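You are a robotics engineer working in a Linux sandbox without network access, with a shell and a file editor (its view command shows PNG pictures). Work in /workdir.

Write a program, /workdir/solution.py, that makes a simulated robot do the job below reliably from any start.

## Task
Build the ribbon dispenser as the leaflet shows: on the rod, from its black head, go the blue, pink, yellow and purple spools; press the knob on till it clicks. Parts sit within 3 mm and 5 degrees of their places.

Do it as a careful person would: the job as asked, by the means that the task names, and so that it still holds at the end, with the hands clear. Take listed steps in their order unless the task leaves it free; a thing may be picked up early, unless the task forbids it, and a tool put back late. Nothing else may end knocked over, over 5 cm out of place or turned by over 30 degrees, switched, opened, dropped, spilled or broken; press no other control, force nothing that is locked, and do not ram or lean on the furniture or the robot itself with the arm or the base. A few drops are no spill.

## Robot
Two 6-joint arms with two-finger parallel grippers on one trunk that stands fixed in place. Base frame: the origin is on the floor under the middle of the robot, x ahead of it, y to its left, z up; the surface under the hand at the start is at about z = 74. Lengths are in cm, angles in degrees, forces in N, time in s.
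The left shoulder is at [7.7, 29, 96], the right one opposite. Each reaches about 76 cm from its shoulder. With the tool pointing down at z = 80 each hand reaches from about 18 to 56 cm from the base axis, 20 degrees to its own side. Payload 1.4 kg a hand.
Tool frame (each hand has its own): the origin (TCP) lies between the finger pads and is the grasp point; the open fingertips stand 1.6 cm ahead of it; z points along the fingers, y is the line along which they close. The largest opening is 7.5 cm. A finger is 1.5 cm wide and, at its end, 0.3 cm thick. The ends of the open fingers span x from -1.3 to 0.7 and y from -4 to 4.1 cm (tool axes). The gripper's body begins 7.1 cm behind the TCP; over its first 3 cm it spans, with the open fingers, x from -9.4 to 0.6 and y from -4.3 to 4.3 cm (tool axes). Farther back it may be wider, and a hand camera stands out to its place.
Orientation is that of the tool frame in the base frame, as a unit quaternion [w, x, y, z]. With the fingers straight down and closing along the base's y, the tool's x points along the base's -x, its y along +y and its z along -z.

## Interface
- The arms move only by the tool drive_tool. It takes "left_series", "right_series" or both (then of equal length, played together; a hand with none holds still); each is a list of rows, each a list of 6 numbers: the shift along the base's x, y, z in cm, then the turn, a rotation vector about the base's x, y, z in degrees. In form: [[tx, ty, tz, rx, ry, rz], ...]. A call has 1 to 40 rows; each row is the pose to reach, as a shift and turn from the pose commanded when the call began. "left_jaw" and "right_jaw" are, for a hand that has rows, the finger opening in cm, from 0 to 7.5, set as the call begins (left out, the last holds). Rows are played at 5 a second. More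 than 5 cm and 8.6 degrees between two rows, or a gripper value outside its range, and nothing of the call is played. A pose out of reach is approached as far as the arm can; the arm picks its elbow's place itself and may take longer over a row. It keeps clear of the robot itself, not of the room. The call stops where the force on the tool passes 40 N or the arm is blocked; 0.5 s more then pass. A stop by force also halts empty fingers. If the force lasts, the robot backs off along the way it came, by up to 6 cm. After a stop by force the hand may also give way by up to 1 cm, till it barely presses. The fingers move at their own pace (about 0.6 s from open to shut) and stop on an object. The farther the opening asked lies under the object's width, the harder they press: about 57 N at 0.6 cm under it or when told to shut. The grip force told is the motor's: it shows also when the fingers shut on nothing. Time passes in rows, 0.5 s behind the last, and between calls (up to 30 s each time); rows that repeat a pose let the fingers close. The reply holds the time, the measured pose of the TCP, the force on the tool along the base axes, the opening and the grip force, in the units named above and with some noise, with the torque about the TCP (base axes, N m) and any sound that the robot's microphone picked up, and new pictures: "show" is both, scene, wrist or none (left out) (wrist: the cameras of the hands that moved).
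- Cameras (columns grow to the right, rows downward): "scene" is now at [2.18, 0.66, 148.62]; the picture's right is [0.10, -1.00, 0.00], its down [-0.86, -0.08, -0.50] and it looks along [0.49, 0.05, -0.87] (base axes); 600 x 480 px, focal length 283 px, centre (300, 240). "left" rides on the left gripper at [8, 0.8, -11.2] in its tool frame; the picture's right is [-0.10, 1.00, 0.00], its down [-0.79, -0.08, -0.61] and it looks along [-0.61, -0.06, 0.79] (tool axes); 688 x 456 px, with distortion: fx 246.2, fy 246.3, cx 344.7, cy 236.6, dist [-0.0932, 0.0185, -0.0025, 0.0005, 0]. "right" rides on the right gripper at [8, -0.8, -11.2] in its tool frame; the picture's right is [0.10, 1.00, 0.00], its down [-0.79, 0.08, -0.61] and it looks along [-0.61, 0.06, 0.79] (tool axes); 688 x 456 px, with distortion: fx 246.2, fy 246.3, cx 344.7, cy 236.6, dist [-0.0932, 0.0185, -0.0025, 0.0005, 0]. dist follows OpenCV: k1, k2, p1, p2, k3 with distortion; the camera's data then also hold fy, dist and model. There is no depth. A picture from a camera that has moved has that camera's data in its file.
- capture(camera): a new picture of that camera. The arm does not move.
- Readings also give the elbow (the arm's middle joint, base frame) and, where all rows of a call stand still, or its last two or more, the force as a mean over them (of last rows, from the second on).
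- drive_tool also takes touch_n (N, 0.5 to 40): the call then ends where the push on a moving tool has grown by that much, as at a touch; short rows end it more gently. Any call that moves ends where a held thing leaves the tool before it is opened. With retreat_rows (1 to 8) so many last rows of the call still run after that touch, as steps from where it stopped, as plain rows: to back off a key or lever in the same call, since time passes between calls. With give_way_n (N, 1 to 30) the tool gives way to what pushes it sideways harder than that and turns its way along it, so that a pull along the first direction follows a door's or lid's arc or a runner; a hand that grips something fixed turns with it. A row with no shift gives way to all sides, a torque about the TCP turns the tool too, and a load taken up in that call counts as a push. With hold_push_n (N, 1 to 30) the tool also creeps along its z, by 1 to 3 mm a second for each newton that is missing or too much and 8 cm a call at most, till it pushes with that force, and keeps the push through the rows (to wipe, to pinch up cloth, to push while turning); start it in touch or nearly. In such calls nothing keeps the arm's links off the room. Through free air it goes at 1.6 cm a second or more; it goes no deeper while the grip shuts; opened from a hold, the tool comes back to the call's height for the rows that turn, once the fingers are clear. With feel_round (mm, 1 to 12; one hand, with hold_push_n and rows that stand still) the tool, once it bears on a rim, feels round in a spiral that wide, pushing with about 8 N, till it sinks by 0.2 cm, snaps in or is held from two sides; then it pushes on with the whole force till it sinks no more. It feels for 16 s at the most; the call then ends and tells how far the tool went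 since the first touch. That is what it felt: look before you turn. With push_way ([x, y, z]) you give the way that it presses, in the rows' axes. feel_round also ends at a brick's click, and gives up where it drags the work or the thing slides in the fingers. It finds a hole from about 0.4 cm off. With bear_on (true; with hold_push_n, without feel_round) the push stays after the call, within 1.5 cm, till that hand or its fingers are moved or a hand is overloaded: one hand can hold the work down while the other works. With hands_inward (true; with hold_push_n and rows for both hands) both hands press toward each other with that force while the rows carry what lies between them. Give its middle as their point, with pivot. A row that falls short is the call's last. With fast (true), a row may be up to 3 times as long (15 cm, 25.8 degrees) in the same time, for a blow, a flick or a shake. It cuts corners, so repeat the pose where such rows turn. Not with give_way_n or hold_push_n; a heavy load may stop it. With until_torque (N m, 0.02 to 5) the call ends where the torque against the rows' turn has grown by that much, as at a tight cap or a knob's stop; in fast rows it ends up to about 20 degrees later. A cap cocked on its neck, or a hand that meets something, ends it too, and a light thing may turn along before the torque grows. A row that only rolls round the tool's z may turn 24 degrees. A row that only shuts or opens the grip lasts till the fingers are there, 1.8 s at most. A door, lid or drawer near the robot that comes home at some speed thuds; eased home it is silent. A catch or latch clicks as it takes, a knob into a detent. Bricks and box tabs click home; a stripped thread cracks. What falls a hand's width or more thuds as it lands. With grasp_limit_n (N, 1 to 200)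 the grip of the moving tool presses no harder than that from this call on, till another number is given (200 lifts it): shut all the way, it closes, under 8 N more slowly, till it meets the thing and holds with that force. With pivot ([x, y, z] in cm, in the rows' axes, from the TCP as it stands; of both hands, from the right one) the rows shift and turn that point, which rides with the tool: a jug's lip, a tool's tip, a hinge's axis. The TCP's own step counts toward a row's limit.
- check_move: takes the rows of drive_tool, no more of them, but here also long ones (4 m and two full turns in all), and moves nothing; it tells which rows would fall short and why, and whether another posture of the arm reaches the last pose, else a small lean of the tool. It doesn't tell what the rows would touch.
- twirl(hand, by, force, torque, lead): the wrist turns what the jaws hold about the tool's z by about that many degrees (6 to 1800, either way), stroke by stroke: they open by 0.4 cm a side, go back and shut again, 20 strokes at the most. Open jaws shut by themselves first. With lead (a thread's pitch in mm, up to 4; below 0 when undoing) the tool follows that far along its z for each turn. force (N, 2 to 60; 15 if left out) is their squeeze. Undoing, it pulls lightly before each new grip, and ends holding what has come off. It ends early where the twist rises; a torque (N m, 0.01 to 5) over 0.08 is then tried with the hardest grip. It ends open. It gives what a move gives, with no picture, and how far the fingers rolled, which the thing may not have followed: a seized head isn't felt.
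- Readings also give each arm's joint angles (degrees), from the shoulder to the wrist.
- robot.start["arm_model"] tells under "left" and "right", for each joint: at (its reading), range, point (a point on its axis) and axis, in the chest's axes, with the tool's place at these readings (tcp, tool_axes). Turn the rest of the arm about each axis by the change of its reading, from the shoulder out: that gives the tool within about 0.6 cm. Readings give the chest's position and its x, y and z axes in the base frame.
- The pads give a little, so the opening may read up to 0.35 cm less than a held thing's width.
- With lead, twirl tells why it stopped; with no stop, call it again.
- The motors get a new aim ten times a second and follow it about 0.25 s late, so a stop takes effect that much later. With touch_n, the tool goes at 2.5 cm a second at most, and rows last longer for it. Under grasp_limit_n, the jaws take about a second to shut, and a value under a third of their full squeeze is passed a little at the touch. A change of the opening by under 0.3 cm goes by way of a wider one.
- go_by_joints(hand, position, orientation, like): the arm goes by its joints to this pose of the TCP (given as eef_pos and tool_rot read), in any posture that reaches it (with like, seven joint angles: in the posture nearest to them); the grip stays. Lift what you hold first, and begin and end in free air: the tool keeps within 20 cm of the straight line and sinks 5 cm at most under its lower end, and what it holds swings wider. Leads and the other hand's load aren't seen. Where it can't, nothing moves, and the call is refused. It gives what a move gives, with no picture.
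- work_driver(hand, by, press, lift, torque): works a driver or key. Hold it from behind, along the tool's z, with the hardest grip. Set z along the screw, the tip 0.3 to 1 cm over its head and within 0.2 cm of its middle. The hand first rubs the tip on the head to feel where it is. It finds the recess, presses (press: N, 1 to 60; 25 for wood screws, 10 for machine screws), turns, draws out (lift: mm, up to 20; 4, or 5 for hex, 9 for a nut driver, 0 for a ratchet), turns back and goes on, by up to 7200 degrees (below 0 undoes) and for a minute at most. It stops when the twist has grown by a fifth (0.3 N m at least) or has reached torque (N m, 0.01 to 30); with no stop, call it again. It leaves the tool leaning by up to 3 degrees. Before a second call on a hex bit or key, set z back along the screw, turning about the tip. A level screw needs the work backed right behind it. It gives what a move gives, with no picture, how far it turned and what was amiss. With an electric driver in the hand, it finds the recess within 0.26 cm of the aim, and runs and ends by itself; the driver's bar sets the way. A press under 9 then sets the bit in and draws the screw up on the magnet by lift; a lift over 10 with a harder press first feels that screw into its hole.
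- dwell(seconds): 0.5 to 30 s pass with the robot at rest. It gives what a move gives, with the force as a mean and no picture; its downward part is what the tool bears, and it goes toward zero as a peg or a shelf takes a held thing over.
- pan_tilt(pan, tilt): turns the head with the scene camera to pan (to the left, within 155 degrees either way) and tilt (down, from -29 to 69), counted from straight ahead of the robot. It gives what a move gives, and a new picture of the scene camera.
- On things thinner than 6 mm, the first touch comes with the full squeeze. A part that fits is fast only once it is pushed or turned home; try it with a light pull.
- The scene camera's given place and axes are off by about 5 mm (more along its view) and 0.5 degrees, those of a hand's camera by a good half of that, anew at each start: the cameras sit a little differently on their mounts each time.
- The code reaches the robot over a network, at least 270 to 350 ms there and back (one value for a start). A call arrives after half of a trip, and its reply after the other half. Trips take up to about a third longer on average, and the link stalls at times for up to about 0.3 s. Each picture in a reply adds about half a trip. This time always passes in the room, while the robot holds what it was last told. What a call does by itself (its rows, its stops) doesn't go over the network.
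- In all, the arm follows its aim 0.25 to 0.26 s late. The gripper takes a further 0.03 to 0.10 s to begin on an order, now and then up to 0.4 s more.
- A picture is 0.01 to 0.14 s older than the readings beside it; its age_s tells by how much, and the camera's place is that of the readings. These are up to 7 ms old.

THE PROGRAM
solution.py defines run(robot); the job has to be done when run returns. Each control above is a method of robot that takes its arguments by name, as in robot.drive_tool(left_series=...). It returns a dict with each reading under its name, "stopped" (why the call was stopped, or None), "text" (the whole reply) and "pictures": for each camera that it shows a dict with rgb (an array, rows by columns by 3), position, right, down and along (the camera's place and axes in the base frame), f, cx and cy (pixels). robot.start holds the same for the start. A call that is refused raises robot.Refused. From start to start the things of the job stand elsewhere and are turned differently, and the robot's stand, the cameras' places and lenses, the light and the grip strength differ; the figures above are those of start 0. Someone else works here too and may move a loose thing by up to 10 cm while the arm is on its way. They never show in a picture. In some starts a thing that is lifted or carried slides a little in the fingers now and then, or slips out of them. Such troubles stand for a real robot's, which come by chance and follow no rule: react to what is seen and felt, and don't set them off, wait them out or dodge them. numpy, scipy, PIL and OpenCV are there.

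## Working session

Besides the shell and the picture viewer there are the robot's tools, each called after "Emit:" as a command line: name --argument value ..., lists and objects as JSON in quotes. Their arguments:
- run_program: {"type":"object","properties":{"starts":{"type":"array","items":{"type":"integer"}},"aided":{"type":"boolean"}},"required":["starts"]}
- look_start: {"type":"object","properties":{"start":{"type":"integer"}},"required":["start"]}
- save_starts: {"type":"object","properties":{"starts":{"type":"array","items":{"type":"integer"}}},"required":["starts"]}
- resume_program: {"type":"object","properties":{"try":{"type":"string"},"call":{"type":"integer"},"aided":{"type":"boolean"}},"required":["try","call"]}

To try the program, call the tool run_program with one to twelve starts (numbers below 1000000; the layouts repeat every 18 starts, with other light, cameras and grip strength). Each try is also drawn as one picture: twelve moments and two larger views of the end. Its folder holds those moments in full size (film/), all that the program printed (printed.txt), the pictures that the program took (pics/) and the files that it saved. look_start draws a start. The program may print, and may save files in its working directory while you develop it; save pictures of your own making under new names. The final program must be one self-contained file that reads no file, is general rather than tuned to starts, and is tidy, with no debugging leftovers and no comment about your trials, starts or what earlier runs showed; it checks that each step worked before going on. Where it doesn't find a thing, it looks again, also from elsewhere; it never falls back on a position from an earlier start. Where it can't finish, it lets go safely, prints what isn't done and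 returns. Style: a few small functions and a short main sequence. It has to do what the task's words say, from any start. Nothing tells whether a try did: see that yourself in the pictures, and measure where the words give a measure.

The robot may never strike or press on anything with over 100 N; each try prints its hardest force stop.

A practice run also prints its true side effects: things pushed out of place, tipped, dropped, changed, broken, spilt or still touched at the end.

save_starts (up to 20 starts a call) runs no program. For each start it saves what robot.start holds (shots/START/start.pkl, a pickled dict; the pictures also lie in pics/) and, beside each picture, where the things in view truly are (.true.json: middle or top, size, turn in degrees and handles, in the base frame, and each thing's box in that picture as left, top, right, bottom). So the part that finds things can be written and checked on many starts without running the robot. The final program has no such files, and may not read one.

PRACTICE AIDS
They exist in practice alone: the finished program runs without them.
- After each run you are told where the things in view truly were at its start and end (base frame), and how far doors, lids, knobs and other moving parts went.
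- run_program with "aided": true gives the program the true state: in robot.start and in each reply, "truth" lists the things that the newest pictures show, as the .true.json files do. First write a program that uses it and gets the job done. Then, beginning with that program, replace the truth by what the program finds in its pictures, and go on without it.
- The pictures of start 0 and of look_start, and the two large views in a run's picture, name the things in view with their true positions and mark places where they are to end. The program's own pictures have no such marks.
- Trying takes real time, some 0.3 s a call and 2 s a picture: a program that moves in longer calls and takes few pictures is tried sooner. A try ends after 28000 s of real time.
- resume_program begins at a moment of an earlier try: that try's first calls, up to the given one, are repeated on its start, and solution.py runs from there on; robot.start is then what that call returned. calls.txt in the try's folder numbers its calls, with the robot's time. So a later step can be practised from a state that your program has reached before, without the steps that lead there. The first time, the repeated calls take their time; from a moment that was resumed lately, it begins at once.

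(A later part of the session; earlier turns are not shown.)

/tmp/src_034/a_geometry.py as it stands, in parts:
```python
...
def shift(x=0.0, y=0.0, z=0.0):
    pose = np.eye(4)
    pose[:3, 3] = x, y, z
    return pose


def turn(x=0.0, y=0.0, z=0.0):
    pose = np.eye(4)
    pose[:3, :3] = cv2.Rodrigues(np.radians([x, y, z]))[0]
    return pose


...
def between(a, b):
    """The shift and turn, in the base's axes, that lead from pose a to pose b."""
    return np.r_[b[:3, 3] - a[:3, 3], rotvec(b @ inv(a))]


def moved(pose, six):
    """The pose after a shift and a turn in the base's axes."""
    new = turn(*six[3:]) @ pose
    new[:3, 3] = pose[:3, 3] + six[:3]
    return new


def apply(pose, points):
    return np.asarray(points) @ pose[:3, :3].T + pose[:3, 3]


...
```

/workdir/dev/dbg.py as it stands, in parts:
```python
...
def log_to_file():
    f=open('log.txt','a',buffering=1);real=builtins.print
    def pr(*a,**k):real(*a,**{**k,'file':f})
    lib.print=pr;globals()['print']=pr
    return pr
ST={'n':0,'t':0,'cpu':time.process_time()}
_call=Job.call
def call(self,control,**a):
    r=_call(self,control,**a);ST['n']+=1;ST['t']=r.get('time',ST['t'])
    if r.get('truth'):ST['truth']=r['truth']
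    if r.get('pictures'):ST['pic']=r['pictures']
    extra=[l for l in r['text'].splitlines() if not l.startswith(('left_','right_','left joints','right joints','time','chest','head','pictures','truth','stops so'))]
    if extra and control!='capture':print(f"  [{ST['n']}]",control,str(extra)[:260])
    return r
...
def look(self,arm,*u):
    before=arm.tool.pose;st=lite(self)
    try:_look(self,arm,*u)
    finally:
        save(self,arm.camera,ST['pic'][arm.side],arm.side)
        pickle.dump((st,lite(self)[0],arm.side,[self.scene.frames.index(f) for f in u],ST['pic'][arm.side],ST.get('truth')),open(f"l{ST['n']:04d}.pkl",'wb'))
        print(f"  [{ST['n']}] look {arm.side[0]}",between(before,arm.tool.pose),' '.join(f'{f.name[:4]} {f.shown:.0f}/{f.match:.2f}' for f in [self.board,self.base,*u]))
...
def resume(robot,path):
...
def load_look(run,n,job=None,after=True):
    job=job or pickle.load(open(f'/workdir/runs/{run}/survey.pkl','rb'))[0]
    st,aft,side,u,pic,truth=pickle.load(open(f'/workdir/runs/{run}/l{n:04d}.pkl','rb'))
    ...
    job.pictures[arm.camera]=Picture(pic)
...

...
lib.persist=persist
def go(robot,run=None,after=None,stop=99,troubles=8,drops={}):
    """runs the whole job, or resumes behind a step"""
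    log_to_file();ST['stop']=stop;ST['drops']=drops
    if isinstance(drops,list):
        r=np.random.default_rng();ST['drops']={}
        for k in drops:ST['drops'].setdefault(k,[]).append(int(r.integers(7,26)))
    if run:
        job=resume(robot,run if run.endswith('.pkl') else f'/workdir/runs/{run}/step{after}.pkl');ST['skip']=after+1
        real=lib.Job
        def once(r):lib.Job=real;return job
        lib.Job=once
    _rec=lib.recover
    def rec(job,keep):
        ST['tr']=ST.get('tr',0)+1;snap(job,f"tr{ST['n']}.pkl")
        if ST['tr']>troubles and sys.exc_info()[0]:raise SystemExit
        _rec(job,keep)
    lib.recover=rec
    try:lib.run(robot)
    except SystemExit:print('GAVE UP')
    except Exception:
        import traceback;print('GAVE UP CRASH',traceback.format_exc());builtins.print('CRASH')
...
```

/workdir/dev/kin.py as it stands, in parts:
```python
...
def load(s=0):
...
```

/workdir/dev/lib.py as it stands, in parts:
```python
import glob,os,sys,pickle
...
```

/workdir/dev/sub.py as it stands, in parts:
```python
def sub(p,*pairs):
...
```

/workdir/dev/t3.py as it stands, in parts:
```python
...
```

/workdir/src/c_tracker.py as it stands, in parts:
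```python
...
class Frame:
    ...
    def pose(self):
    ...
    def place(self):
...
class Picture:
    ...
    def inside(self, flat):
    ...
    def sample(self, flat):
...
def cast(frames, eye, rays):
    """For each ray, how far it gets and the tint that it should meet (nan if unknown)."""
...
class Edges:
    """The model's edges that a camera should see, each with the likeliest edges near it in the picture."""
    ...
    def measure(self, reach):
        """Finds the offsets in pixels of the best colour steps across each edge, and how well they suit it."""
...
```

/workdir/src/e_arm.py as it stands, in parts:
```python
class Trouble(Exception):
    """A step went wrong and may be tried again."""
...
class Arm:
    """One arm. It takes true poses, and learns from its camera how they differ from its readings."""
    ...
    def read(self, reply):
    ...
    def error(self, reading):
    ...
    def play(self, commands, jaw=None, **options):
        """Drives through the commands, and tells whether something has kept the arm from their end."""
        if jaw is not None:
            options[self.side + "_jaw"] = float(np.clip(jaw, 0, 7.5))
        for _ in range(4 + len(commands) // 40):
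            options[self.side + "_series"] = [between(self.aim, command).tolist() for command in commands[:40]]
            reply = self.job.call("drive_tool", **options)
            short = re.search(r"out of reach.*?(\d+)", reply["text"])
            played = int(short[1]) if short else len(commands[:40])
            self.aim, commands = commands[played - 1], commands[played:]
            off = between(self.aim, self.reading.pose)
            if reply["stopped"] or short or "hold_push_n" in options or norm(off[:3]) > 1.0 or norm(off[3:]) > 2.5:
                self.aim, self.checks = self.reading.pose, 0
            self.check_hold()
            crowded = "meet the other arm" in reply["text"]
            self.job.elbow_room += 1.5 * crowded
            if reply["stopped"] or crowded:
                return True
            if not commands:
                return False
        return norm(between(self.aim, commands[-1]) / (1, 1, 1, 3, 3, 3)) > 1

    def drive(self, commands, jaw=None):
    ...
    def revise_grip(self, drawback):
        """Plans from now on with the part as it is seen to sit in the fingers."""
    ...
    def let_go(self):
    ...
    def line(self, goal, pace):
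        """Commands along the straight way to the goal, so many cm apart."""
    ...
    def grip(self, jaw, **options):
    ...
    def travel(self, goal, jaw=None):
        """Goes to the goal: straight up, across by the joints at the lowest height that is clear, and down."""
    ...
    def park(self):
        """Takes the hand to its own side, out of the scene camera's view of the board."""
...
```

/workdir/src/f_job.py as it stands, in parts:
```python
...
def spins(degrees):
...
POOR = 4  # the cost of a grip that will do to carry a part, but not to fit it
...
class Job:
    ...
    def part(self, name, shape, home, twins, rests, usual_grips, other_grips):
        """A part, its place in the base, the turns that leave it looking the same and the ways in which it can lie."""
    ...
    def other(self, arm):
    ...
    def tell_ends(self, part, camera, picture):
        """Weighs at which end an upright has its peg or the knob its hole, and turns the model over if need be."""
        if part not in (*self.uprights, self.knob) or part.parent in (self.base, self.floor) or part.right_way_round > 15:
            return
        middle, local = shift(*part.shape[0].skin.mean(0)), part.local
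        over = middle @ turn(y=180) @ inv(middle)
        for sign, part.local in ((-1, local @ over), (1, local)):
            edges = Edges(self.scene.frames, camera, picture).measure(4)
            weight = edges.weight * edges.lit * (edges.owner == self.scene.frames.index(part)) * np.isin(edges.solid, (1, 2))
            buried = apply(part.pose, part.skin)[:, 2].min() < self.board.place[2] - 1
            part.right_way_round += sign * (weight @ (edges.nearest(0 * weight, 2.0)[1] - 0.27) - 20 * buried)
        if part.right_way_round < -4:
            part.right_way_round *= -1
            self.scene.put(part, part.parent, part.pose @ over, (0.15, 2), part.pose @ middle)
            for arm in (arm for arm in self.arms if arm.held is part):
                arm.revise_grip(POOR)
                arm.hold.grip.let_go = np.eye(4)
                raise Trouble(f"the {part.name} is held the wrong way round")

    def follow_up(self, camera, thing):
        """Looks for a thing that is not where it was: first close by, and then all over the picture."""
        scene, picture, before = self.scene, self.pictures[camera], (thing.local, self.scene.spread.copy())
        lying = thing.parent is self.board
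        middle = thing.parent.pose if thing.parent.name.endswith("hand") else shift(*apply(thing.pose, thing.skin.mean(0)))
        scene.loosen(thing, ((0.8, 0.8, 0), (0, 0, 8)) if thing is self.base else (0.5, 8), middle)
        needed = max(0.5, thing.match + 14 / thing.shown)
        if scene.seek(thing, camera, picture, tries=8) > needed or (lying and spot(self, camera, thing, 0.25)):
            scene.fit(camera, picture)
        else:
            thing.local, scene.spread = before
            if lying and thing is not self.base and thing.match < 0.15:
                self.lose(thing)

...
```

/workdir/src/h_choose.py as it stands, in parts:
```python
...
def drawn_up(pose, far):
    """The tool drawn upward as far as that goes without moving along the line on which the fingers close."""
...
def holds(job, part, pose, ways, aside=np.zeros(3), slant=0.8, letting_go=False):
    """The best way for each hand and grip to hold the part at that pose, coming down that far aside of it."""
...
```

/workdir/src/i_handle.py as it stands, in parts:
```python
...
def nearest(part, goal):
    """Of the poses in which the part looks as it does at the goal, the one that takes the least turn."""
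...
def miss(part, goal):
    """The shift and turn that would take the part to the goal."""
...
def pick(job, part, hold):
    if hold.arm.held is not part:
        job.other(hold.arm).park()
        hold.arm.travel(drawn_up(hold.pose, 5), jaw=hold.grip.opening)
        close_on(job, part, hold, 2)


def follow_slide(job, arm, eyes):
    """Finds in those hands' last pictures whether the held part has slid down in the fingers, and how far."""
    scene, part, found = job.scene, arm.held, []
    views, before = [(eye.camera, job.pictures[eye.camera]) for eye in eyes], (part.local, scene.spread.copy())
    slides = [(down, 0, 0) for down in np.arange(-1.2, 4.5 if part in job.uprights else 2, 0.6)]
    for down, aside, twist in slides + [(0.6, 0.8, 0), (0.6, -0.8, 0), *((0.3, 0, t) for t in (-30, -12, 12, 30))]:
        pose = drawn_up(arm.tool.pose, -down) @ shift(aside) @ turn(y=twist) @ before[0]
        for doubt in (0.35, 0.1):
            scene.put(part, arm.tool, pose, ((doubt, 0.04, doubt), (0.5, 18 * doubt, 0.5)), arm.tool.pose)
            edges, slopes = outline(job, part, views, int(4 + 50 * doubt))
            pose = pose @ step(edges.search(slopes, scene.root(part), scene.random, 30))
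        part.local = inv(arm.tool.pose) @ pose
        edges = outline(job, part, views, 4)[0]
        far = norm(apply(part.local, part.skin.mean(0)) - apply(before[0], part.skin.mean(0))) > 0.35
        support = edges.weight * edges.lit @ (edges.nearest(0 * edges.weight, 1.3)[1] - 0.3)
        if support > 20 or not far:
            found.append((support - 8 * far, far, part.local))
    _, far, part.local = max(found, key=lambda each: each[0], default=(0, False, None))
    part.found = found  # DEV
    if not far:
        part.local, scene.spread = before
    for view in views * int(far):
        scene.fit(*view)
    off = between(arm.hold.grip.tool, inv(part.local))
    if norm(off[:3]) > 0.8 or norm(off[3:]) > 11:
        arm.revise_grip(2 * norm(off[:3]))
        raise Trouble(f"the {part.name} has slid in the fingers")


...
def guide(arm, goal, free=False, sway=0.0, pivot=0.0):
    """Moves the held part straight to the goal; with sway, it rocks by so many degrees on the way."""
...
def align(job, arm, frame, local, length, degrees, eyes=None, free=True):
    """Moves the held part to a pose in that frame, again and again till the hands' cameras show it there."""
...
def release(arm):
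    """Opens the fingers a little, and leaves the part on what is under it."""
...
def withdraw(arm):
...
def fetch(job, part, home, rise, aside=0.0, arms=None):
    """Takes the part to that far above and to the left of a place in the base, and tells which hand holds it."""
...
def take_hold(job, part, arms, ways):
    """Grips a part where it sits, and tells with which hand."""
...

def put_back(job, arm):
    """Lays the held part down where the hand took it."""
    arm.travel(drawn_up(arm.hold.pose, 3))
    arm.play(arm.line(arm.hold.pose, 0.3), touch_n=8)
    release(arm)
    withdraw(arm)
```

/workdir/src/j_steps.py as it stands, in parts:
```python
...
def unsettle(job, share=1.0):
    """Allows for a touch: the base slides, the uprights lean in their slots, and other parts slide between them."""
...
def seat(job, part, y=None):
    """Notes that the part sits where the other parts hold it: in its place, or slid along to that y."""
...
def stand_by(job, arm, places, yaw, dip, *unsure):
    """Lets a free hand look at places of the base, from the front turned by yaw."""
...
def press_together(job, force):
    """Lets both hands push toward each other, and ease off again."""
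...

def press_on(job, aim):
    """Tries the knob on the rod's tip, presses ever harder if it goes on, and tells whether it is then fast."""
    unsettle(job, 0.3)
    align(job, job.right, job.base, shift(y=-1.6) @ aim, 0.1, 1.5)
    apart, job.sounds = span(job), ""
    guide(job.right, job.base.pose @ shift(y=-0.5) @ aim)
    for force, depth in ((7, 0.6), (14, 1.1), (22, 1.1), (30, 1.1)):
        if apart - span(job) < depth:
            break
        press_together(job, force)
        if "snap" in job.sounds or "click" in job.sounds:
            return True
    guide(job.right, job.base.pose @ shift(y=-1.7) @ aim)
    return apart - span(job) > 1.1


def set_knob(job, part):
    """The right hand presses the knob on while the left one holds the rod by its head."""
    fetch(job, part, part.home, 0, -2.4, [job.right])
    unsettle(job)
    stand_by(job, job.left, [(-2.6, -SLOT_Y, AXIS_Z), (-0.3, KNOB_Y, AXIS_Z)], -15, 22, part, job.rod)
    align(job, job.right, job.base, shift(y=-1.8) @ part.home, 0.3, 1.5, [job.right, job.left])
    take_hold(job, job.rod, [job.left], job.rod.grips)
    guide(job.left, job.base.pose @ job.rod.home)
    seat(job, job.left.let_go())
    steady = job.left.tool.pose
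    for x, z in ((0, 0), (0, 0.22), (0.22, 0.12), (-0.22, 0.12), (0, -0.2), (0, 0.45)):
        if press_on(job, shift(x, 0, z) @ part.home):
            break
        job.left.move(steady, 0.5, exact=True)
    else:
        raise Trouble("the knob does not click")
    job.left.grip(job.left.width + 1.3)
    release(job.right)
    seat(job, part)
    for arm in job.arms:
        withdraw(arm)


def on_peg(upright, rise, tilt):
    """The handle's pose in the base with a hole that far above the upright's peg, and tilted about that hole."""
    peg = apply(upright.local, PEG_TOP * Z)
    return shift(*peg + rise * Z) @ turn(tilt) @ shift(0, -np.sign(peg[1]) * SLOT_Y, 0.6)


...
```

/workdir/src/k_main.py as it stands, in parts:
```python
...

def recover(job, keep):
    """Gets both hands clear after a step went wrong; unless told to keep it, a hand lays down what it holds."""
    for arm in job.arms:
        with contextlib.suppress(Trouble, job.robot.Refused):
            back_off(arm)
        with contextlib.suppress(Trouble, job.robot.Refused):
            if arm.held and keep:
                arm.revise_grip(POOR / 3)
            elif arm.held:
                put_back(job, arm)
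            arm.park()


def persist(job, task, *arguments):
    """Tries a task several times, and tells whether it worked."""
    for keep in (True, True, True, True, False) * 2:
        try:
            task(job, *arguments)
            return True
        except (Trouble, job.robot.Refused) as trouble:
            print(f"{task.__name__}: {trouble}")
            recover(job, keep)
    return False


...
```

```bash
cd /workdir && python - <<'E'
import pickle
R=pickle.load(open('/tmp/pit.pkl','rb'))
for r in R:
    if r[4]==-1 or r[7]>.06:print(r[0],r[1],r[2],r[3],int(r[4]),'px %.1f hat %.2f ring %.2f'%r[5:8],r[8].round())
E
```

```text
038_start17 386 True right hand -1 px 2.1 hat 0.84 ring 0.84 [65. 44. 35.]
040_start8 371 True right hand -1 px 2.0 hat 0.46 ring 0.42 [53. 35. 31.]
040_start9 495 True board 1 px 7.8 hat 0.46 ring 0.53 [87. 38. 36.]
040_start9 497 True board 1 px 9.3 hat 1.22 ring 1.11 [43. 19. 17.]
040_start9 501 True right hand 1 px 9.3 hat 1.40 ring 1.40 [39. 13.  8.]
040_start9 503 True right hand -1 px 2.6 hat 0.48 ring -0.51 [73. 63. 59.]
040_start9 510 True right hand 1 px 8.3 hat 1.43 ring 1.45 [40. 17. 14.]
040_start9 512 True right hand 1 px 8.3 hat 1.43 ring 1.42 [41. 17. 14.]
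040_start9 516 True board 1 px 9.5 hat 1.14 ring 1.06 [34. 19. 16.]
040_start9 520 True right hand 1 px 9.5 hat 1.65 ring 1.63 [50. 19. 14.]
040_start9 524 True right hand 1 px 9.8 hat 1.47 ring 1.43 [40. 14. 11.]
040_start9 533 False right hand 1 px 9.8 hat 1.55 ring 1.53 [45. 17. 13.]
040_start9 535 True right hand 1 px 9.8 hat 1.55 ring 1.53 [46. 17. 13.]
040_start9 537 True right hand 1 px 9.8 hat 1.57 ring 1.55 [44. 16. 12.]
040_start9 539 True right hand 1 px 9.8 hat 1.51 ring 1.48 [39. 14. 10.]
040_start9 543 False right hand 1 px 9.7 hat 1.62 ring 1.61 [43. 16. 12.]
040_start9 545 True right hand 1 px 9.7 hat 1.56 ring 1.52 [41. 15. 11.]
040_start9 547 True right hand 1 px 9.7 hat 1.55 ring 1.53 [42. 15. 11.]
040_start9 549 True right hand 1 px 9.7 hat 1.55 ring 1.51 [42. 15. 11.]
040_start9 551 True right hand 1 px 9.7 hat 1.60 ring 1.57 [48. 18. 14.]
040_start9 556 False right hand 1 px 9.7 hat 1.52 ring 1.50 [39. 14. 10.]
040_start9 558 True right hand 1 px 9.7 hat 1.55 ring 1.52 [43. 15. 11.]
040_start9 560 True right hand 1 px 9.7 hat 1.55 ring 1.53 [39. 13. 10.]
040_start9 562 True right hand 1 px 9.6 hat 1.50 ring 1.47 [42. 15. 11.]
040_start9 564 True right hand 1 px 9.6 hat 1.65 ring 1.63 [48. 18. 14.]
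040_start9 569 False right hand 1 px 9.6 hat 1.63 ring 1.61 [41. 15. 11.]
040_start9 571 True right hand 1 px 9.6 hat 1.56 ring 1.54 [43. 15. 11.]
040_start9 573 True right hand 1 px 9.6 hat 1.56 ring 1.55 [45. 16. 12.]
040_start9 575 True right hand 1 px 9.6 hat 1.52 ring 1.49 [40. 14. 10.]
040_start9 577 True right hand 1 px 9.5 hat 1.57 ring 1.54 [41. 14. 10.]
040_start9 587 True right hand 1 px 9.5 hat 1.56 ring 1.53 [44. 16. 12.]
040_start9 591 True right hand 1 px 9.6 hat 1.57 ring 1.58 [48. 18. 13.]
040_start9 594 True right hand 1 px 9.6 hat 1.64 ring 1.63 [46. 17. 13.]
040_start9 604 False right hand 1 px 9.6 hat 1.61 ring 1.60 [43. 15. 11.]
040_start9 606 True right hand 1 px 9.6 hat 1.47 ring 1.46 [44. 16. 12.]
040_start9 608 True right hand 1 px 9.6 hat 1.55 ring 1.53 [42. 15. 11.]
040_start9 612 False right hand 1 px 9.6 hat 1.60 ring 1.59 [44. 16. 12.]
040_start9 614 True right hand 1 px 9.6 hat 1.56 ring 1.55 [45. 16. 12.]
040_start9 616 True right hand 1 px 9.6 hat 1.56 ring 1.55 [46. 17. 13.]
040_start9 618 True right hand 1 px 9.6 hat 1.57 ring 1.57 [47. 17. 13.]
040_start9 620 True right hand 1 px 9.6 hat 1.58 ring 1.55 [44. 16. 12.]
040_start9 625 False right hand 1 px 9.6 hat 1.53 ring 1.50 [43. 15. 11.]
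040_start9 627 True right hand 1 px 9.6 hat 1.58 ring 1.56 [45. 17. 12.]
040_start9 629 True right hand 1 px 9.4 hat 1.56 ring 1.56 [44. 16. 12.]
040_start9 631 True right hand 1 px 9.4 hat 1.59 ring 1.58 [49. 17. 13.]
040_start9 633 True right hand 1 px 9.3 hat 1.63 ring 1.62 [53. 20. 15.]
040_start9 638 False right hand 1 px 9.3 hat 1.62 ring 1.59 [47. 17. 12.]
040_start9 640 True right hand 1 px 9.2 hat 1.66 ring 1.65 [49. 18. 13.]
040_start9 642 True right hand 1 px 9.2 hat 1.53 ring 1.53 [47. 17. 13.]
040_start9 644 True right hand 1 px 9.2 hat 1.58 ring 1.58 [51. 18. 14.]
040_start9 646 True right hand 1 px 9.2 hat 1.63 ring 1.62 [46. 16. 12.]
040_start9 656 True right hand 1 px 9.3 hat 1.40 ring 1.40 [51. 23. 17.]
040_start9 658 True right hand 1 px 9.3 hat 1.28 ring 1.26 [43. 23. 18.]
040_start9 660 True right hand 1 px 9.4 hat 1.22 ring 1.21 [44. 26. 22.]
040_start9 664 True board 1 px 9.4 hat 1.21 ring 1.15 [34. 18. 14.]
040_start9 667 True right hand 1 px 9.5 hat 1.59 ring 1.56 [48. 18. 14.]
040_start9 671 True right hand 1 px 9.5 hat 1.62 ring 1.60 [49. 17. 13.]
040_start9 681 False right hand 1 px 9.5 hat 1.59 ring 1.57 [50. 18. 14.]
040_start9 683 True right hand 1 px 9.5 hat 1.66 ring 1.64 [56. 21. 16.]
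040_start9 685 True right hand 1 px 9.5 hat 1.58 ring 1.56 [48. 17. 13.]
040_start9 687 True right hand 1 px 9.5 hat 1.47 ring 1.44 [45. 15. 11.]
040_start9 689 True right hand 1 px 9.5 hat 1.58 ring 1.57 [48. 17. 13.]
040_start9 693 False right hand 1 px 9.4 hat 1.58 ring 1.59 [45. 15. 11.]
040_start9 695 True right hand 1 px 9.4 hat 1.62 ring 1.60 [50. 18. 14.]
040_start9 697 True right hand 1 px 9.4 hat 1.59 ring 1.58 [49. 18. 13.]
040_start9 699 True right hand 1 px 9.4 hat 1.55 ring 1.55 [45. 16. 12.]
040_start9 701 True right hand 1 px 9.3 hat 1.57 ring 1.56 [48. 17. 13.]
040_start9 706 False right hand 1 px 9.3 hat 1.54 ring 1.52 [48. 17. 12.]
040_start9 708 True right hand 1 px 9.2 hat 1.61 ring 1.60 [48. 17. 13.]
040_start9 710 True right hand 1 px 9.2 hat 1.59 ring 1.54 [47. 17. 13.]
040_start9 712 True right hand 1 px 9.2 hat 1.62 ring 1.60 [49. 17. 13.]
040_start9 714 True right hand 1 px 9.2 hat 1.53 ring 1.51 [46. 16. 12.]
040_start9 719 False right hand 1 px 9.2 hat 1.62 ring 1.62 [50. 18. 13.]
040_start9 721 True right hand 1 px 9.2 hat 1.59 ring 1.57 [49. 17. 13.]
040_start9 723 True right hand 1 px 9.2 hat 1.56 ring 1.56 [49. 17. 13.]
040_start9 725 True right hand 1 px 9.2 hat 1.58 ring 1.57 [47. 16. 12.]
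040_start9 740 True board 1 px 7.4 hat 1.24 ring 1.18 [73. 30. 26.]
040_start9 742 True board 1 px 9.4 hat 1.14 ring 1.08 [34. 17. 13.]
040_start9 746 True right hand 1 px 9.4 hat 1.51 ring 1.49 [47. 18. 13.]
040_start9 750 True right hand 1 px 9.4 hat 1.45 ring 1.42 [45. 17. 12.]
040_start9 759 False right hand 1 px 9.4 hat 1.49 ring 1.47 [45. 16. 12.]
040_start9 761 True right hand 1 px 9.4 hat 1.44 ring 1.39 [45. 17. 12.]
040_start9 763 True right hand 1 px 9.4 hat 1.39 ring 1.36 [45. 17. 12.]
040_start9 765 True right hand 1 px 9.4 hat 1.44 ring 1.43 [46. 17. 13.]
040_start9 769 False right hand 1 px 9.4 hat 1.43 ring 1.40 [46. 17. 12.]
040_start9 771 True right hand 1 px 9.4 hat 1.49 ring 1.47 [44. 16. 12.]
040_start9 773 True right hand 1 px 9.4 hat 1.51 ring 1.47 [47. 17. 13.]
040_start9 775 True right hand 1 px 9.4 hat 1.46 ring 1.43 [41. 14. 10.]
040_start9 777 True right hand 1 px 9.4 hat 1.53 ring 1.49 [52. 20. 15.]
040_start9 782 False right hand 1 px 9.4 hat 1.42 ring 1.37 [44. 16. 12.]
040_start9 784 True right hand 1 px 9.3 hat 1.45 ring 1.43 [42. 15. 11.]
040_start9 786 True right hand 1 px 9.3 hat 1.47 ring 1.43 [51. 19. 14.]
040_start9 788 True right hand 1 px 9.3 hat 1.51 ring 1.47 [48. 18. 13.]
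040_start9 790 True right hand 1 px 9.3 hat 1.49 ring 1.47 [44. 16. 12.]
040_start9 795 False right hand 1 px 9.3 hat 1.45 ring 1.43 [44. 16. 12.]
040_start9 797 True right hand 1 px 9.2 hat 1.48 ring 1.45 [50. 18. 14.]
040_start9 799 True right hand 1 px 9.2 hat 1.47 ring 1.44 [45. 16. 12.]
040_start9 801 True right hand 1 px 9.1 hat 1.43 ring 1.40 [46. 16. 12.]
040_start9 803 True right hand 1 px 9.1 hat 1.48 ring 1.47 [47. 17. 12.]
040_start9 813 True right hand 1 px 9.3 hat 1.52 ring 1.48 [47. 18. 13.]
040_start9 817 True right hand 1 px 9.4 hat 1.52 ring 1.48 [51. 20. 15.]
040_start9 827 False right hand 1 px 9.4 hat 1.43 ring 1.40 [42. 15. 11.]
040_start9 829 True right hand 1 px 9.4 hat 1.45 ring 1.42 [47. 17. 13.]
040_start9 833 False right hand 1 px 9.4 hat 1.40 ring 1.37 [44. 15. 11.]
040_start9 835 True right hand 1 px 9.4 hat 1.46 ring 1.45 [44. 16. 12.]
040_start9 837 True right hand 1 px 9.4 hat 1.46 ring 1.42 [44. 16. 12.]
040_start9 839 True right hand 1 px 9.4 hat 1.45 ring 1.43 [45. 16. 12.]
040_start9 841 True right hand 1 px 9.4 hat 1.48 ring 1.44 [44. 16. 12.]
040_start9 846 False right hand 1 px 9.4 hat 1.38 ring 1.36 [40. 14. 10.]
040_start9 848 True right hand 1 px 9.3 hat 1.47 ring 1.44 [43. 15. 11.]
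040_start9 850 True right hand 1 px 9.3 hat 1.46 ring 1.43 [44. 15. 11.]
040_start9 852 True right hand 1 px 9.3 hat 1.40 ring 1.38 [47. 17. 13.]
040_start9 854 True right hand 1 px 9.2 hat 1.47 ring 1.45 [49. 18. 13.]
040_start9 859 False right hand 1 px 9.2 hat 1.41 ring 1.40 [44. 16. 11.]
040_start9 861 True right hand 1 px 9.2 hat 1.42 ring 1.42 [51. 18. 14.]
040_start9 863 True right hand 1 px 9.1 hat 1.39 ring 1.36 [48. 17. 13.]
040_start9 865 True right hand 1 px 9.1 hat 1.47 ring 1.45 [50. 18. 14.]
040_start9 867 True right hand 1 px 9.1 hat 1.55 ring 1.53 [51. 18. 14.]
040_start10 305 False board 1 px 4.4 hat 1.03 ring 1.03 [167.  72.  64.]
040_start10 308 False board 1 px 4.4 hat 1.37 ring 1.42 [181. 101.  96.]
040_start10 311 True board 1 px 3.7 hat 1.03 ring 1.03 [134.  46.  39.]
040_start10 337 True board -1 px 3.4 hat 1.23 ring 1.28 [164. 101.  97.]
041_start8 443 True board -1 px 3.9 hat 0.02 ring -0.00 [128.  37.  38.]
041_start8 455 True board 1 px 9.1 hat 1.57 ring 1.56 [78. 32. 26.]
041_start8 459 True right hand -1 px 9.3 hat 1.55 ring 1.54 [74. 24. 19.]
041_start8 465 True right hand -1 px 9.2 hat 1.39 ring 1.38 [57. 27. 22.]
041_start8 467 True right hand -1 px 9.1 hat 1.15 ring 1.13 [49. 24. 19.]
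041_start8 487 False board 1 px 4.4 hat 0.96 ring 0.98 [142.  68.  73.]
041_start8 491 False board 1 px 4.4 hat 0.89 ring 0.90 [137.  41.  42.]
041_start8 495 True board 1 px 3.8 hat 1.40 ring 0.96 [140.  84.  92.]
041_start8 504 True right hand -1 px 2.1 hat 0.03 ring -0.06 [52. 33. 31.]
```

```bash
cd /workdir && python - <<'E'
import sys;sys.path.insert(0,'dev')
from sub import sub
s=open('src/f_job.py').read()
a=s.index('        if part not in (*self.uprights, self.knob) or');b=s.index('        if part.right_way_round < -4:')
s=s[:a]+'''        if part.parent in (self.base, self.floor):
            return
        middle, local = shift(*part.shape[0].skin.mean(0)), part.local
        over = middle @ turn(y=180) @ inv(middle)
        if part is self.knob:
            part.right_way_round = 10 * self.knob_agrees(camera, picture)
        elif part in self.uprights and part.right_way_round < 15:
            for sign, part.local in ((-1, local @ over), (1, local)):
                edges = Edges(self.scene.frames, camera, picture).measure(4)
                peg = edges.weight * edges.lit * (edges.owner == self.scene.frames.index(part)) * np.isin(edges.solid, (1, 2))
                buried = apply(part.pose, part.skin)[:, 2].min() < self.board.place[2] - 1
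                part.right_way_round += sign * (peg @ (edges.nearest(0 * peg, 2.0)[1] - 0.27) - 20 * buried)
'''+s[b:]
s=s.replace('''    def follow_up(self''','''    def knob_agrees(self, camera, picture):
        """1 if the knob's face shows a hole, or none, as the model has it; -1 if not; 0 if it is not seen well."""
        eye, ticks = apply(inv(self.knob.pose), camera.place), np.linspace(-1.1, 1.1, 23)
        end = np.sign(eye[2])
        places = apply(self.knob.pose, np.stack([*np.meshgrid(ticks, ticks), np.full((23, 23), 0.9 * end)], -1))
        seen = apply(inv(camera.pose), places)
        flat, rays = seen[..., :2] / np.maximum(seen[..., 2:], 0.1), places[5:18:3, 5:18:3].reshape(-1, 3) - camera.place
        if (picture.focal[0] * (abs(eye[2]) - 0.9) < 5 * eye @ eye or not picture.inside(flat).all()
                or cast(self.scene.frames, camera.place, rays)[0].min() < 0.99):
            return 0
        colours = picture.sample(flat)
        light = cv2.GaussianBlur(np.log(colours.sum(2) + 10), (0, 0), 1)
        ring = [np.roll(light, np.round(5.5 * spin[:2, 0]).astype(int), (0, 1)) for spin in spins(30)]
        pit, (red, green, _) = (np.min(ring, 0) - light)[6:17, 6:17].max(), np.median(colours[5:18, 5:18], (0, 1))
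        return end * (int(abs(pit) < 0.08) - int(pit > 0.3)) * (red > 1.4 * green)

    def follow_up(self''')
open('src/f_job.py','w').write(s)

sub('src/i_handle.py',
('found.append((support - 8 * far, far, part.local))','found.append((0.72 * support - 2 if far else support, far, part.local))'),
('''    if hold.arm.held is not part:
        job.other(hold.arm).park()
''','''    job.other(hold.arm).park()
    if hold.arm.held is not part:
'''))
sub('src/e_arm.py',
('''            options[self.side + "_series"] = [between(self.aim, command).tolist() for command in commands[:40]]
''','''            way = [self.aim, *commands[:40]]
            options[self.side + "_series"] = [between(self.aim, command).tolist() for command in way[1:]]
'''),
('''            played = int(short[1]) if short else len(commands[:40])
            self.aim, commands = commands[played - 1], commands[played:]
''','''            played = int(short[1]) if short else len(way) - 1
            self.aim, commands = way[played], commands[played:]
'''),
('''            if reply["stopped"] or crowded:
                return True
''','''            if reply["stopped"] or crowded:
                passed = way[max(np.argmin([norm(between(command, self.aim)) for command in way]) - 5, 0)]
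                self.clear = moved(passed, self.error(passed)) if self.clear is None else self.clear
                return True
'''))
s=open('src/k_main.py').read()
a=s.index('def recover');b=s.index('def persist')
s=s[:a]+'''def recover(job, keep):
    """Gets both hands clear after a step went wrong; unless told to keep it, a hand lays down what it holds."""
    for action, arm in itertools.product([back_off, Arm.park] + [put_back, Arm.park] * (not keep), job.arms):
        with contextlib.suppress(Trouble, job.robot.Refused):
            action(arm)
    for arm in job.arms:
        if arm.held:
            arm.revise_grip(POOR / 3)


'''+s[b:]
open('src/k_main.py','w').write(s)
sub('src/i_handle.py',
('''def put_back(job, arm):
    """Lays the held part down where the hand took it."""
    arm.travel(drawn_up(arm.hold.pose, 3))
    arm.play(arm.line(arm.hold.pose, 0.3), touch_n=8)
    release(arm)
    withdraw(arm)
''','''def put_back(arm):
    """Lays a held part down where the hand took it."""
    if arm.held:
        arm.travel(drawn_up(arm.hold.pose, 3))
        arm.play(arm.line(arm.hold.pose, 0.3), touch_n=8)
        release(arm)
        withdraw(arm)
'''))
s=open('src/j_steps.py').read()
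a=s.index('def press_on(');b=s.index('def on_peg(')
s=s[:a]+'''def press_on(job, aim):
    """Tries the knob on the rod's tip, presses ever harder if it goes on, and tells whether it is then fast."""
    for _ in range(2):
        guide(job.right, job.base.pose @ shift(y=-1.7) @ aim, free=True)
    apart, job.sounds = span(job), ""
    guide(job.right, job.base.pose @ shift(y=-0.15) @ aim)
    for force, depth in ((7, 0.95), (14, 1.2), (22, 1.2), (30, 1.2)):
        if apart - span(job) > depth and not clicked(job):
            press_together(job, force)
    if not clicked(job):
        guide(job.right, job.base.pose @ shift(y=-1.7) @ aim)
    return clicked(job) or apart - span(job) > 1.2


def set_knob(job, part):
    """The right hand presses the knob on while the left one holds the rod by its head."""
    fetch(job, part, part.home, 0, -2.4, [job.right])
    unsettle(job)
    stand_by(job, job.left, [(-2.6, -SLOT_Y, AXIS_Z), (-0.3, KNOB_Y, AXIS_Z)], -15, 22, part, job.rod)
    align(job, job.right, job.base, shift(y=-1.8) @ part.home, 0.2, 1.5, [job.right, job.left])
    job.scene.put(part, job.right.tool, part.pose, (0.01, 0.1))
    take_hold(job, job.rod, [job.left], job.rod.grips)
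    guide(job.left, job.base.pose @ job.rod.home)
    seat(job, job.left.let_go())
    unsettle(job, 0.5)
    job.look(job.right, job.base)
    steady = job.left.aim
    for x, z in ((0, 0.03), (0, 0.25), (0.22, 0.12), (-0.22, 0.12), (0, -0.2), (0, 0.45)):
        if press_on(job, shift(x, 0, z) @ part.home):
            break
        job.left.drive([steady] * 2)
    else:
        raise Trouble("the knob does not click")
    job.left.grip(job.left.width + 1.3)
    release(job.right)
    seat(job, part)
    for arm in job.arms:
        withdraw(arm)


'''+s[b:]
s=s.replace('''def press_on(''','''def clicked(job):
    return "snap" in job.sounds or "click" in job.sounds


def press_on(''')
open('src/j_steps.py','w').write(s)
sub('dev/dbg.py',
("    r=_call(self,control,**a);ST['n']+=1;","    ST['calls']=ST.get('calls',0)+1\n    if ST['calls']>ST.get('most',9999):raise SystemExit\n    r=_call(self,control,**a);ST['n']+=1;"),
("def go(robot,run=None,after=None,stop=99,troubles=8,drops={}):","def go(robot,run=None,after=None,stop=99,troubles=8,drops={},most=750):"),
("log_to_file();ST['stop']=stop;","log_to_file();ST['most']=most;ST['stop']=stop;"))
open('dev/dbg.py','a').write('''_span=lib.span
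def span(job):
    r=_span(job)
    if r!=ST.get('span'):print('   span %.2f'%r,-miss(job.knob,job.base.pose@job.knob.home)[:3])
    ST['span']=r;return r
lib.span=span
''')
E
dev/lg 041_start8 152 240 | grep -v "inhand\|miss" | cut -c1-130 | head -70
```

```text
set_knob: the knob is held the wrong way round
recover 
 [430] l grip 2 t1438 lag [.11 .04 .03 -.06 0 -.08] w3.26 [-1 0 0]
 [431] l drive 11 t1441 lag [-.04 -.06 -.13 -.13 .29 .11] w3.26 [-1 0 -1]
 [432] l drive 40 t1451 lag [.19 0 -.03 -.01 -.36 -.32] w3.26 [1 0 0]
 [433] r drive 5 t1453 lag [.16 .05 .14 .42 -.18 -.14] w2.22 [-2 0 0]
set_knob knob
regrip knob 
pick knob 
 [435] r drive 55 t1496 lag [-.09 -.06 .03 -.18 .31 -.05] w2.22 [0 0 0]
 ends knob 4.1 -> 3.3 
 [436] look r [-.08 -.08 -.16 -1.23 -.08 .06] boar 183/.57 base 4/.56 knob 28/.53
 [437] r drive 12 t1500 lag [.01 .02 .04 -.04 .15 .05] w2.22 [0 0 -1]
 [438] look r [0 -.08 -.04 -.04 .19 .05] boar 183/.55 base 0/.00 knob 25/.63
 [439] r drive 11 t1504 lag [.13 .06 .07 .26 -.6 .04] w2.22 [0 0 0]
 [440] r grip 2 t1505 lag [.13 .06 .07 .15 -.34 .06] w3.51 [0 -1 0]
 [441] r drive 10 t1508 lag [.06 -.01 -.12 -.2 .04 -.07] w3.51 [0 0 -1]
regrip knob 
pick knob 
 [442] r drive 9 t1528 lag [.1 .01 .05 -.01 .03 -.22] w4.00 [-1 -1 1]
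 ends knob 2.8 -> -2.4 
 [443] look r [.12 .33 -.07 .39 -.33 .09] boar 171/.71 base 0/.00 knob 54/.48
 [444] r drive 17 t1533 lag [.04 0 .07 .15 -.14 -.08] w4.00 [1 1 0]
 ends knob -2.4 -> -1.5 
 [445] look r [.13 -.14 -.09 .09 -.1 .05] boar 77/.64 base 0/.00 knob 26/.71
 [446] r drive 10 t1536 lag [.06 -.03 -.02 -.05 -.22 .08] w4.00 [0 0 0]
 [447] r grip 2 t1538 lag [.05 -.03 -.01 .04 -.14 -.13] w2.26 [0 0 0]
 [448] r drive 33 t1546 lag [-.13 .11 .02 .09 .37 -.38] w2.26 [0 0 1]
 ends knob -1.5 -> 1.9 
 [449] look r [-.15 .1 .15 .05 -.05 -.02] boar 99/.44 base 95/.47 knob 29/.63
 [450] r drive 12 t1551 lag [-.03 .02 -.06 .06 -.07 -.22] w2.26 [0 0 0]
 ends knob 1.9 -> 6.5 
 [451] look r [.07 -.06 -.02 -.02 .08 -.03] boar 83/.45 base 99/.54 knob 29/.74
 [452] r drive 10 t1555 lag [-.08 -.04 -.11 -.1 .25 -.01] w2.26 [-1 0 -1]
 [453] r grip 2 t1556 lag [-.08 -.04 -.1 -.09 .09 .02] w3.55 [0 0 -1]
 [454] r drive 25 t1562 lag [-.01 -.05 .02 -.35 .09 -.17] w3.55 [0 -1 1]
 ends knob 6.5 -> -1.2 
 [455] look r [-.2 -.03 .02 .04 .13 -.14] boar 53/.64 base 65/.45 knob 23/.81
 [456] r drive 10 t1567 lag [-.01 -.03 0 -.04 -.04 .23] w3.55 [-1 0 0]
 [457] r grip 2 t1568 lag [.03 .01 .03 .05 -.17 .25] w2.22 [0 0 1]
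 [458] r drive 20 t1574 lag [.02 0 .08 -.41 .27 -.06] w2.22 [0 0 1]
 ends knob -1.2 -> 9.8 FLIP
 [459] look r [.11 -.09 .19 -.08 .21 .42] boar 75/.61 base 71/.42 knob 18/.87
set_knob: the knob is held the wrong way round
recover 
 [460] l grip 2 t1576 lag [.04 .01 -.01 -.03 -.25 -.09] w4.25 [1 0 0]
 [461] l drive 2 t1577 lag [.04 .01 -.02 -.02 -.25 -.08] w4.25 [0 -1 0]
 [462] r drive 2 t1579 lag [-.06 -.05 -.16 -.44 .08 .09] w2.22 [1 0 -2]
set_knob knob
regrip knob 
pick knob 
 [464] r drive 58 t1618 lag [-.02 .06 .04 .61 .34 -.12] w2.22 [0 0 1]
 ends knob 9.8 -> 13.3 
 [465] look r [.19 .04 -.22 .67 -.2 .52] boar 53/.58 base 108/.65 knob 28/.87
 [466] r drive 12 t1623 lag [-.04 .04 -.04 .17 .11 .09] w2.22 [-1 -1 -1]
 ends knob 13.3 -> 13.8 
 [467] look r [0 -.06 .02 .02 .32 -.06] boar 55/.64 base 117/.45 knob 30/.96
 [468] r drive 10 t1627 lag [.03 -.01 .01 .06 .03 -.08] w2.22 [1 0 0]
 [469] r grip 2 t1629 lag [.03 0 .01 .06 .03 -.08] w3.51 [0 0 0]
 [470] r drive 10 t1632 lag [.04 .04 -.17 -.07 .11 .23] w3.51 [1 1 -1]
pick knob 
 [471] r drive 3 t1634 lag [.1 0 -.16 -.1 .18 .02] w3.51 [1 1 0]
 [473] r drive 51 t1646 lag [.05 -.09 .07 -.69 .05 -.02] w4.00 [0 0 0]
 ends knob 13.8 -> 19.2 
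 [474] look r [-.09 .17 .06 -.59 -.35 -.61] boar 67/.63 base 74/.56 knob 43/.65
 [475] r drive 17 t1651 lag [0 -.06 .03 .16 .08 -.13] w4.00 [0 1 0]
 [476] look r [.02 -.07 -.07 -.07 .02 -.01] boar 33/.67 base 80/.46 knob 27/.56
 [477] r drive 10 t1655 lag [.01 0 .02 .01 .17 .09] w4.00 [1 0 0]
 [478] r grip 2 t1657 lag [.08 .01 .03 -.04 .01 .03] w2.22 [0 0 0]
 [479] drive_tool ['stopped in row 15 (right hand): the held thing left the tool; the commanded pose is now the measured one']
```

```bash
cd /workdir && sed -i 's/((7, 0.95), (14, 1.2)/((7, 0.7), (14, 1.2)/' src/j_steps.py && timeout 300 python dev/t3.py 040_start16 038_start17 | cut -c1-900; W=120 dev/q 040_start14 705 910 | grep -v "inhand\|miss\|ends" | head -70
```

```text
040_start16 66 up54(-99>25)[ 0.1 -0.   0.4  0.3  1.5 -0.2] ro328(13>22)[ 0.6  0.1  0.4 -0.8  6.8 -0.2] ro359(39>48)[-0.8 -0.  -0.6 -0.1  0.2  0.1] 40s
038_start17 70 41s
 [448] look r [.02 0 -.04 -.08 -.03 .03] boar 264/.75 base 168/.59 base 168/.59 upri 82/.54 upri 84/.67
GAUGE [4.18, 1.42, -1.3, -4.08] False-6.0 tTrue6.1 bl4.2 pi1.4 ye-1.3 pu-4.1 l rod.5 knob-7.5 base.0
STEP 10 space_spools True call 448 t1598 cpu271 peg-5.90 peg6.16 bl4.18 pi1.42 ye-1.30 pu-4.08 ro6.80 kn-7.40 | False-6.
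set_handle handle
pick handle 
 [452] look l [-.22 -.1 -.05 -.27 -.21 -.23] boar 30/.74 base 185/.72 hand 125/.84
 [454] look l [.06 .07 -.03 .13 .09 -.19] boar 24/.61 base 140/.66 hand 82/.84
DROP handle 17 of 22
set_handle: the handle slipped out of the fingers
set_handle handle
find handle
spot camera handle
 True .21 [3.24 -.08 10.29 .05 .17 -.18]
 [467] look r [.04 .1 -.02 .05 .24 .26] boar 207/.77 base 133/.51
spot_fallen handle 
 .65 [4.77 1.22 7.4 -30.94 -126.03 14.89] [.65, .6, .57, .44]
 [469] look r [.03 .02 -.1 0 .05 0] boar 222/.71 base 131/.50
spot_fallen handle 
 .70 [4.36 1.21 7.82 -28.74 -125.69 14.26] [.7, .58, .57, .5]
regrip handle 
pick handle 
 [473] look l [.08 -.06 .18 -.06 .11 .88] boar 67/.53 base 126/.52 hand 66/.53
 [475] look l [-.09 -.23 .06 0 -.26 -.21] boar 43/.48 base 51/.41 hand 31/.54
 [482] look l [.05 .37 -.05 .47 -.04 .23] boar 50/.74 base 186/.53 hand 56/.52
set_handle: the handle has slid in the fingers
set_handle handle
set_handle: there is no way to grip the handle
set_handle handle
set_handle: there is no way to grip the handle
set_handle handle
set_handle: there is no way to grip the handle
put_back left
 [494] l put_back 11 t1819 lag [-.26 .05 -.12 .19 .59 .31] w1.12 [-2 1 2]
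set_handle handle
regrip handle 
pick handle 
 [502] look l [-.02 -.05 .02 .07 .11 .13] boar 120/.75 base 124/.54 hand 97/.40
 [504] look l [-.01 -.01 0 -.02 .02 -.1] boar 90/.80 base 102/.47 hand 68/.42
 [508] look l [.01 .1 .05 -.04 .1 -.06] boar 48/.84 base 172/.57 hand 67/.41
 [510] look l [.03 .05 -.04 .18 -.04 .08] boar 48/.80 base 183/.56 hand 44/.34
pick handle 
 [515] look l [-.09 -.21 -.07 -.11 -.06 -.79] boar 34/.74 base 187/.68 hand 105/.32
set_handle: the handle is no longer where it was
set_handle handle
find handle
spot camera handle
 True .27 [-4.23 .29 .61 -.08 .32 -6.19]
 [523] look l [.06 .01 -.1 -.52 .22 .06] boar 314/.77 base 123/.62
spot_fallen handle 
 .64 [-4.8 .31 1.29 54.28 -6.91 169.47] [.64, .63, .62, .6]
 [526] look r [.05 -.09 -.03 -.07 -.11 -.17] boar 276/.78 base 135/.68
spot_fallen handle 
 .59 [-4.39 .33 .6 -49.39 10.45 165.82] [.59, .59, .58, .52]
regrip handle 
pick handle 
 [530] look l [.05 .05 0 .29 -.29 .74] boar 73/.62 base 127/.58 hand 95/.72
 [532] look l [-.05 -.16 .04 .01 .14 -.15] boar 61/.68 base 124/.66 hand 63/.85
set_handle handle
find handle
spot camera handle
 True .39 [-4.83 .31 .6 .25 -.09 178.11]
 [544] look l [0 .09 -.06 -.22 .24 -.58] boar 312/.79 base 118/.62
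spot_fallen handle 
 .71 [-4.86 .35 .73 -178.85 2.2 1.24] [.71, .7, .59, .53]
 [547] look r [.01 -.02 .04 -.19 .12 -.12] boar 273/.80 base 126/.69
spot_fallen handle 
 .72 [-4.75 .33 .58 179.7 -3.48 -1.59] [.72, .72, .72, .72]
pick handle 
 [550] look l [0 .06 .12 .37 -.33 .06] boar 48/.67 base 157/.64 hand 132/.74
 [552] look l [.09 .06 -.01 .07 -.01 -.05] boar 35/.65 base 105/.70 hand 94/.85
```

```bash
cd /workdir && grep -n "\[32[0-9]\]\|\[35[5-9]\]" runs/040_start16/log.txt | head -3; dev/lg 040_start16 | awk '/\[318\]/,/\[362\]/' | grep -v "drive\|miss" | cut -c1-150;  python dev/tr.py 040_start16 rod,base 328 359 2>&1 | cut -c1-260
```

```text
488:  [320] look r [ 0.2  -0.08 -0.08 -0.04 -0.1  -0.36] boar 253/0.67 base 207/0.66 base 207/0.66 rod 128/0.61
492:  [321] l drive 2 t1101 lag [-0.08 -0.04 -0.09 -0.33  0.28 -0.08] w2.27 [ 2. -1. -1.]
493:  [322] r grip 2 t1102 lag [ 0.04 -0.01  0.08 -0.06  0.12  0.05] w1.51 [-0. -1.  0.]
 [318] look r [-.18 .09 .07 .05 .03 .34] boar 186/.78 base 136/.52 base 136/.52 rod 70/.66
 inhand rod [-.47 -.01 -.32 -.31 -.8 0] 
watch right 
 [320] look r [.2 -.08 -.08 -.04 -.1 -.36] boar 253/.67 base 207/.66 base 207/.66 rod 128/.61
 inhand rod [0 0 0 0 0 0] 
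set_rod: the rod has slid in the fingers
recover 
 [322] r grip 2 t1102 lag [.04 -.01 .08 -.06 .12 .05] w1.51 [0 -1 0]
set_rod rod
regrip rod 
pick rod 
 [328] look l [-.16 -.05 -.03 .65 .2 .12] boar 50/.54 base 199/.60 rod 87/.49
 inhand rod [.46 .06 .15 -1.22 9.34 -.17] SLIDE [-.35 -.09 .56 .22 -9.5 -1.13]
 [330] look l [.06 -.02 .02 -.34 .21 -.07] boar 56/.64 base 203/.58 rod 84/.65
 inhand rod [.48 .07 .19 -1.31 10.26 -.18] 
 [332] l grip 2 t1148 lag [.06 -.16 -.01 -.01 .08 -.15] w3.56 [-1 1 0]
 [334] look l [-.09 .06 .02 .1 .27 -.2] boar 38/.59 base 197/.60 rod 81/.68
 [336] l grip 2 t1155 lag [-.42 -.02 .24 .29 1.09 .18] w2.27 [-2 0 6]
 [339] look l [.04 -.11 -.08 -.46 -.55 -.19] boar 131/.73 base 0/.00 rod 99/.67
 inhand rod [.2 .06 -.2 1.56 1.03 1] 
watch right 
 [342] look r [-.2 .12 .01 -.09 .02 .29] boar 187/.78 base 137/.54 base 137/.54 rod 74/.69
 inhand rod [.09 .05 -.27 1.65 -1.47 1.03] 
watch right 
 [344] look r [.21 -.08 -.02 .11 -.04 -.3] boar 246/.68 base 197/.67 base 197/.67 rod 125/.64
 inhand rod [-.07 .04 -.36 1.61 -1.15 1.04] 
 [346] look l [-.06 .07 -.1 .22 -.01 .04] boar 132/.71 base 0/.00 rod 95/.52
 [347] look r [0 0 -.01 -.05 .04 .03] boar 240/.69 base 203/.66 rod 124/.59
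 inhand rod [.63 .08 .07 1.69 -1.14 .82] SLIDE [-.49 -.05 .77 .24 -.12 .13]
 [349] look l [.03 .01 0 -.02 -.01 .06] boar 133/.73 base 0/.00 rod 98/.60
 FOLLOW rod 112 .27 .62 [.24 .52 .75 .67 -1.14 3.5]
 [350] look r [.01 .02 0 -.03 0 .01] boar 248/.69 base 202/.66 rod 112/.62
 inhand rod [-.25 .07 -.45 -1.1 1.01 .21] SLIDE [1 .2 -.06 -.52 -1.2 .76]
 FOLLOW rod 98 .26 .67 [-.05 .36 -.63 1.29 .18 -2.64]
 [352] look l [0 -.01 .02 0 .05 -.14] boar 132/.73 base 0/.00 rod 98/.67
 [353] look r [-.01 .01 0 -.05 .04 -.01] boar 220/.72 base 206/.67 rod 126/.34
 inhand rod [-.15 .02 -.47 1.5 -1.09 .47] SLIDE [.38 .04 -.55 -.08 3.45 .02]
 [355] look l [.02 .03 -.02 -.04 -.08 .04] boar 131/.71 base 0/.00 rod 94/.52
 [356] look r [0 .01 0 -.02 0 -.01] boar 246/.70 base 206/.65 rod 129/.56
 inhand rod [.67 .07 .09 1.57 -.95 .26] SLIDE [-.56 -.06 .85 .21 -.12 .12]
feed upright 
 [358] look r [-.03 0 0 -.02 0 .01] boar 246/.70 base 206/.68 base 206/.68 upri 68/.64 upri 48/.67
 [359] look l [-.01 -.04 -.01 -.01 -.02 -.01] boar 134/.73 base 0/.00 base 0/.00 upri 0/.00 upri 0/.00
 inhand rod [-.16 .03 -.47 1.42 -.81 .41] SLIDE [.55 .06 -.83 -.15 -.14 -.14]
set_rod: the rod is out of line
recover 
 [361] r grip 2 t1222 lag [-.05 -.01 .06 -.2 .17 -.11] w1.63 [0 0 1]
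328l | rod [32.4 20.2 76.9]-179.0 M[32.8  20.17 76.99] | base [50.   5.  76.1]-90.0 M[50.54  5.03 76.19]
359l | rod [50.  19.6 80.7]1.0 M[50.56 20.23 79.88] | base [50.   5.  76.1]-90.0 M[50.56  5.02 76.19]
```

```bash
cd /workdir && timeout 200 python - <<'E'
import sys;sys.path.insert(0,'/workdir/dev')
from dbg import *
import glob
job=resume(None,'runs/037_start29/step0.pkl')
for a in ['040_start10','040_start8','038_start17','040_start14','038_start3']:
    o=[]
    for f in sorted(glob.glob(f'runs/{a}/l0[345]*.pkl')):
        n=int(f[-8:-4]);_,arm,pic,u,truth=load_look(a,n,job)
        if job.knob.parent not in (job.base,job.floor):
            r=job.knob_agrees(arm.camera,job.pictures[arm.camera])
            if r:o.append((n,int(r)))
    print(a,len(o),[x for x in o if x[1]<0])
E
dev/go ""; sed -i 's/robot,)/robot)/' solution.py; cat solution.py
```

```text
040_start10 5 [(305, -1), (308, -1), (311, -1)]
040_start8 13 []
038_start17 18 []
040_start14 9 []
038_start3 6 []
import sys; sys.path.insert(0,"/workdir/dev")
import dbg
def run(robot):
    dbg.go(robot)
```

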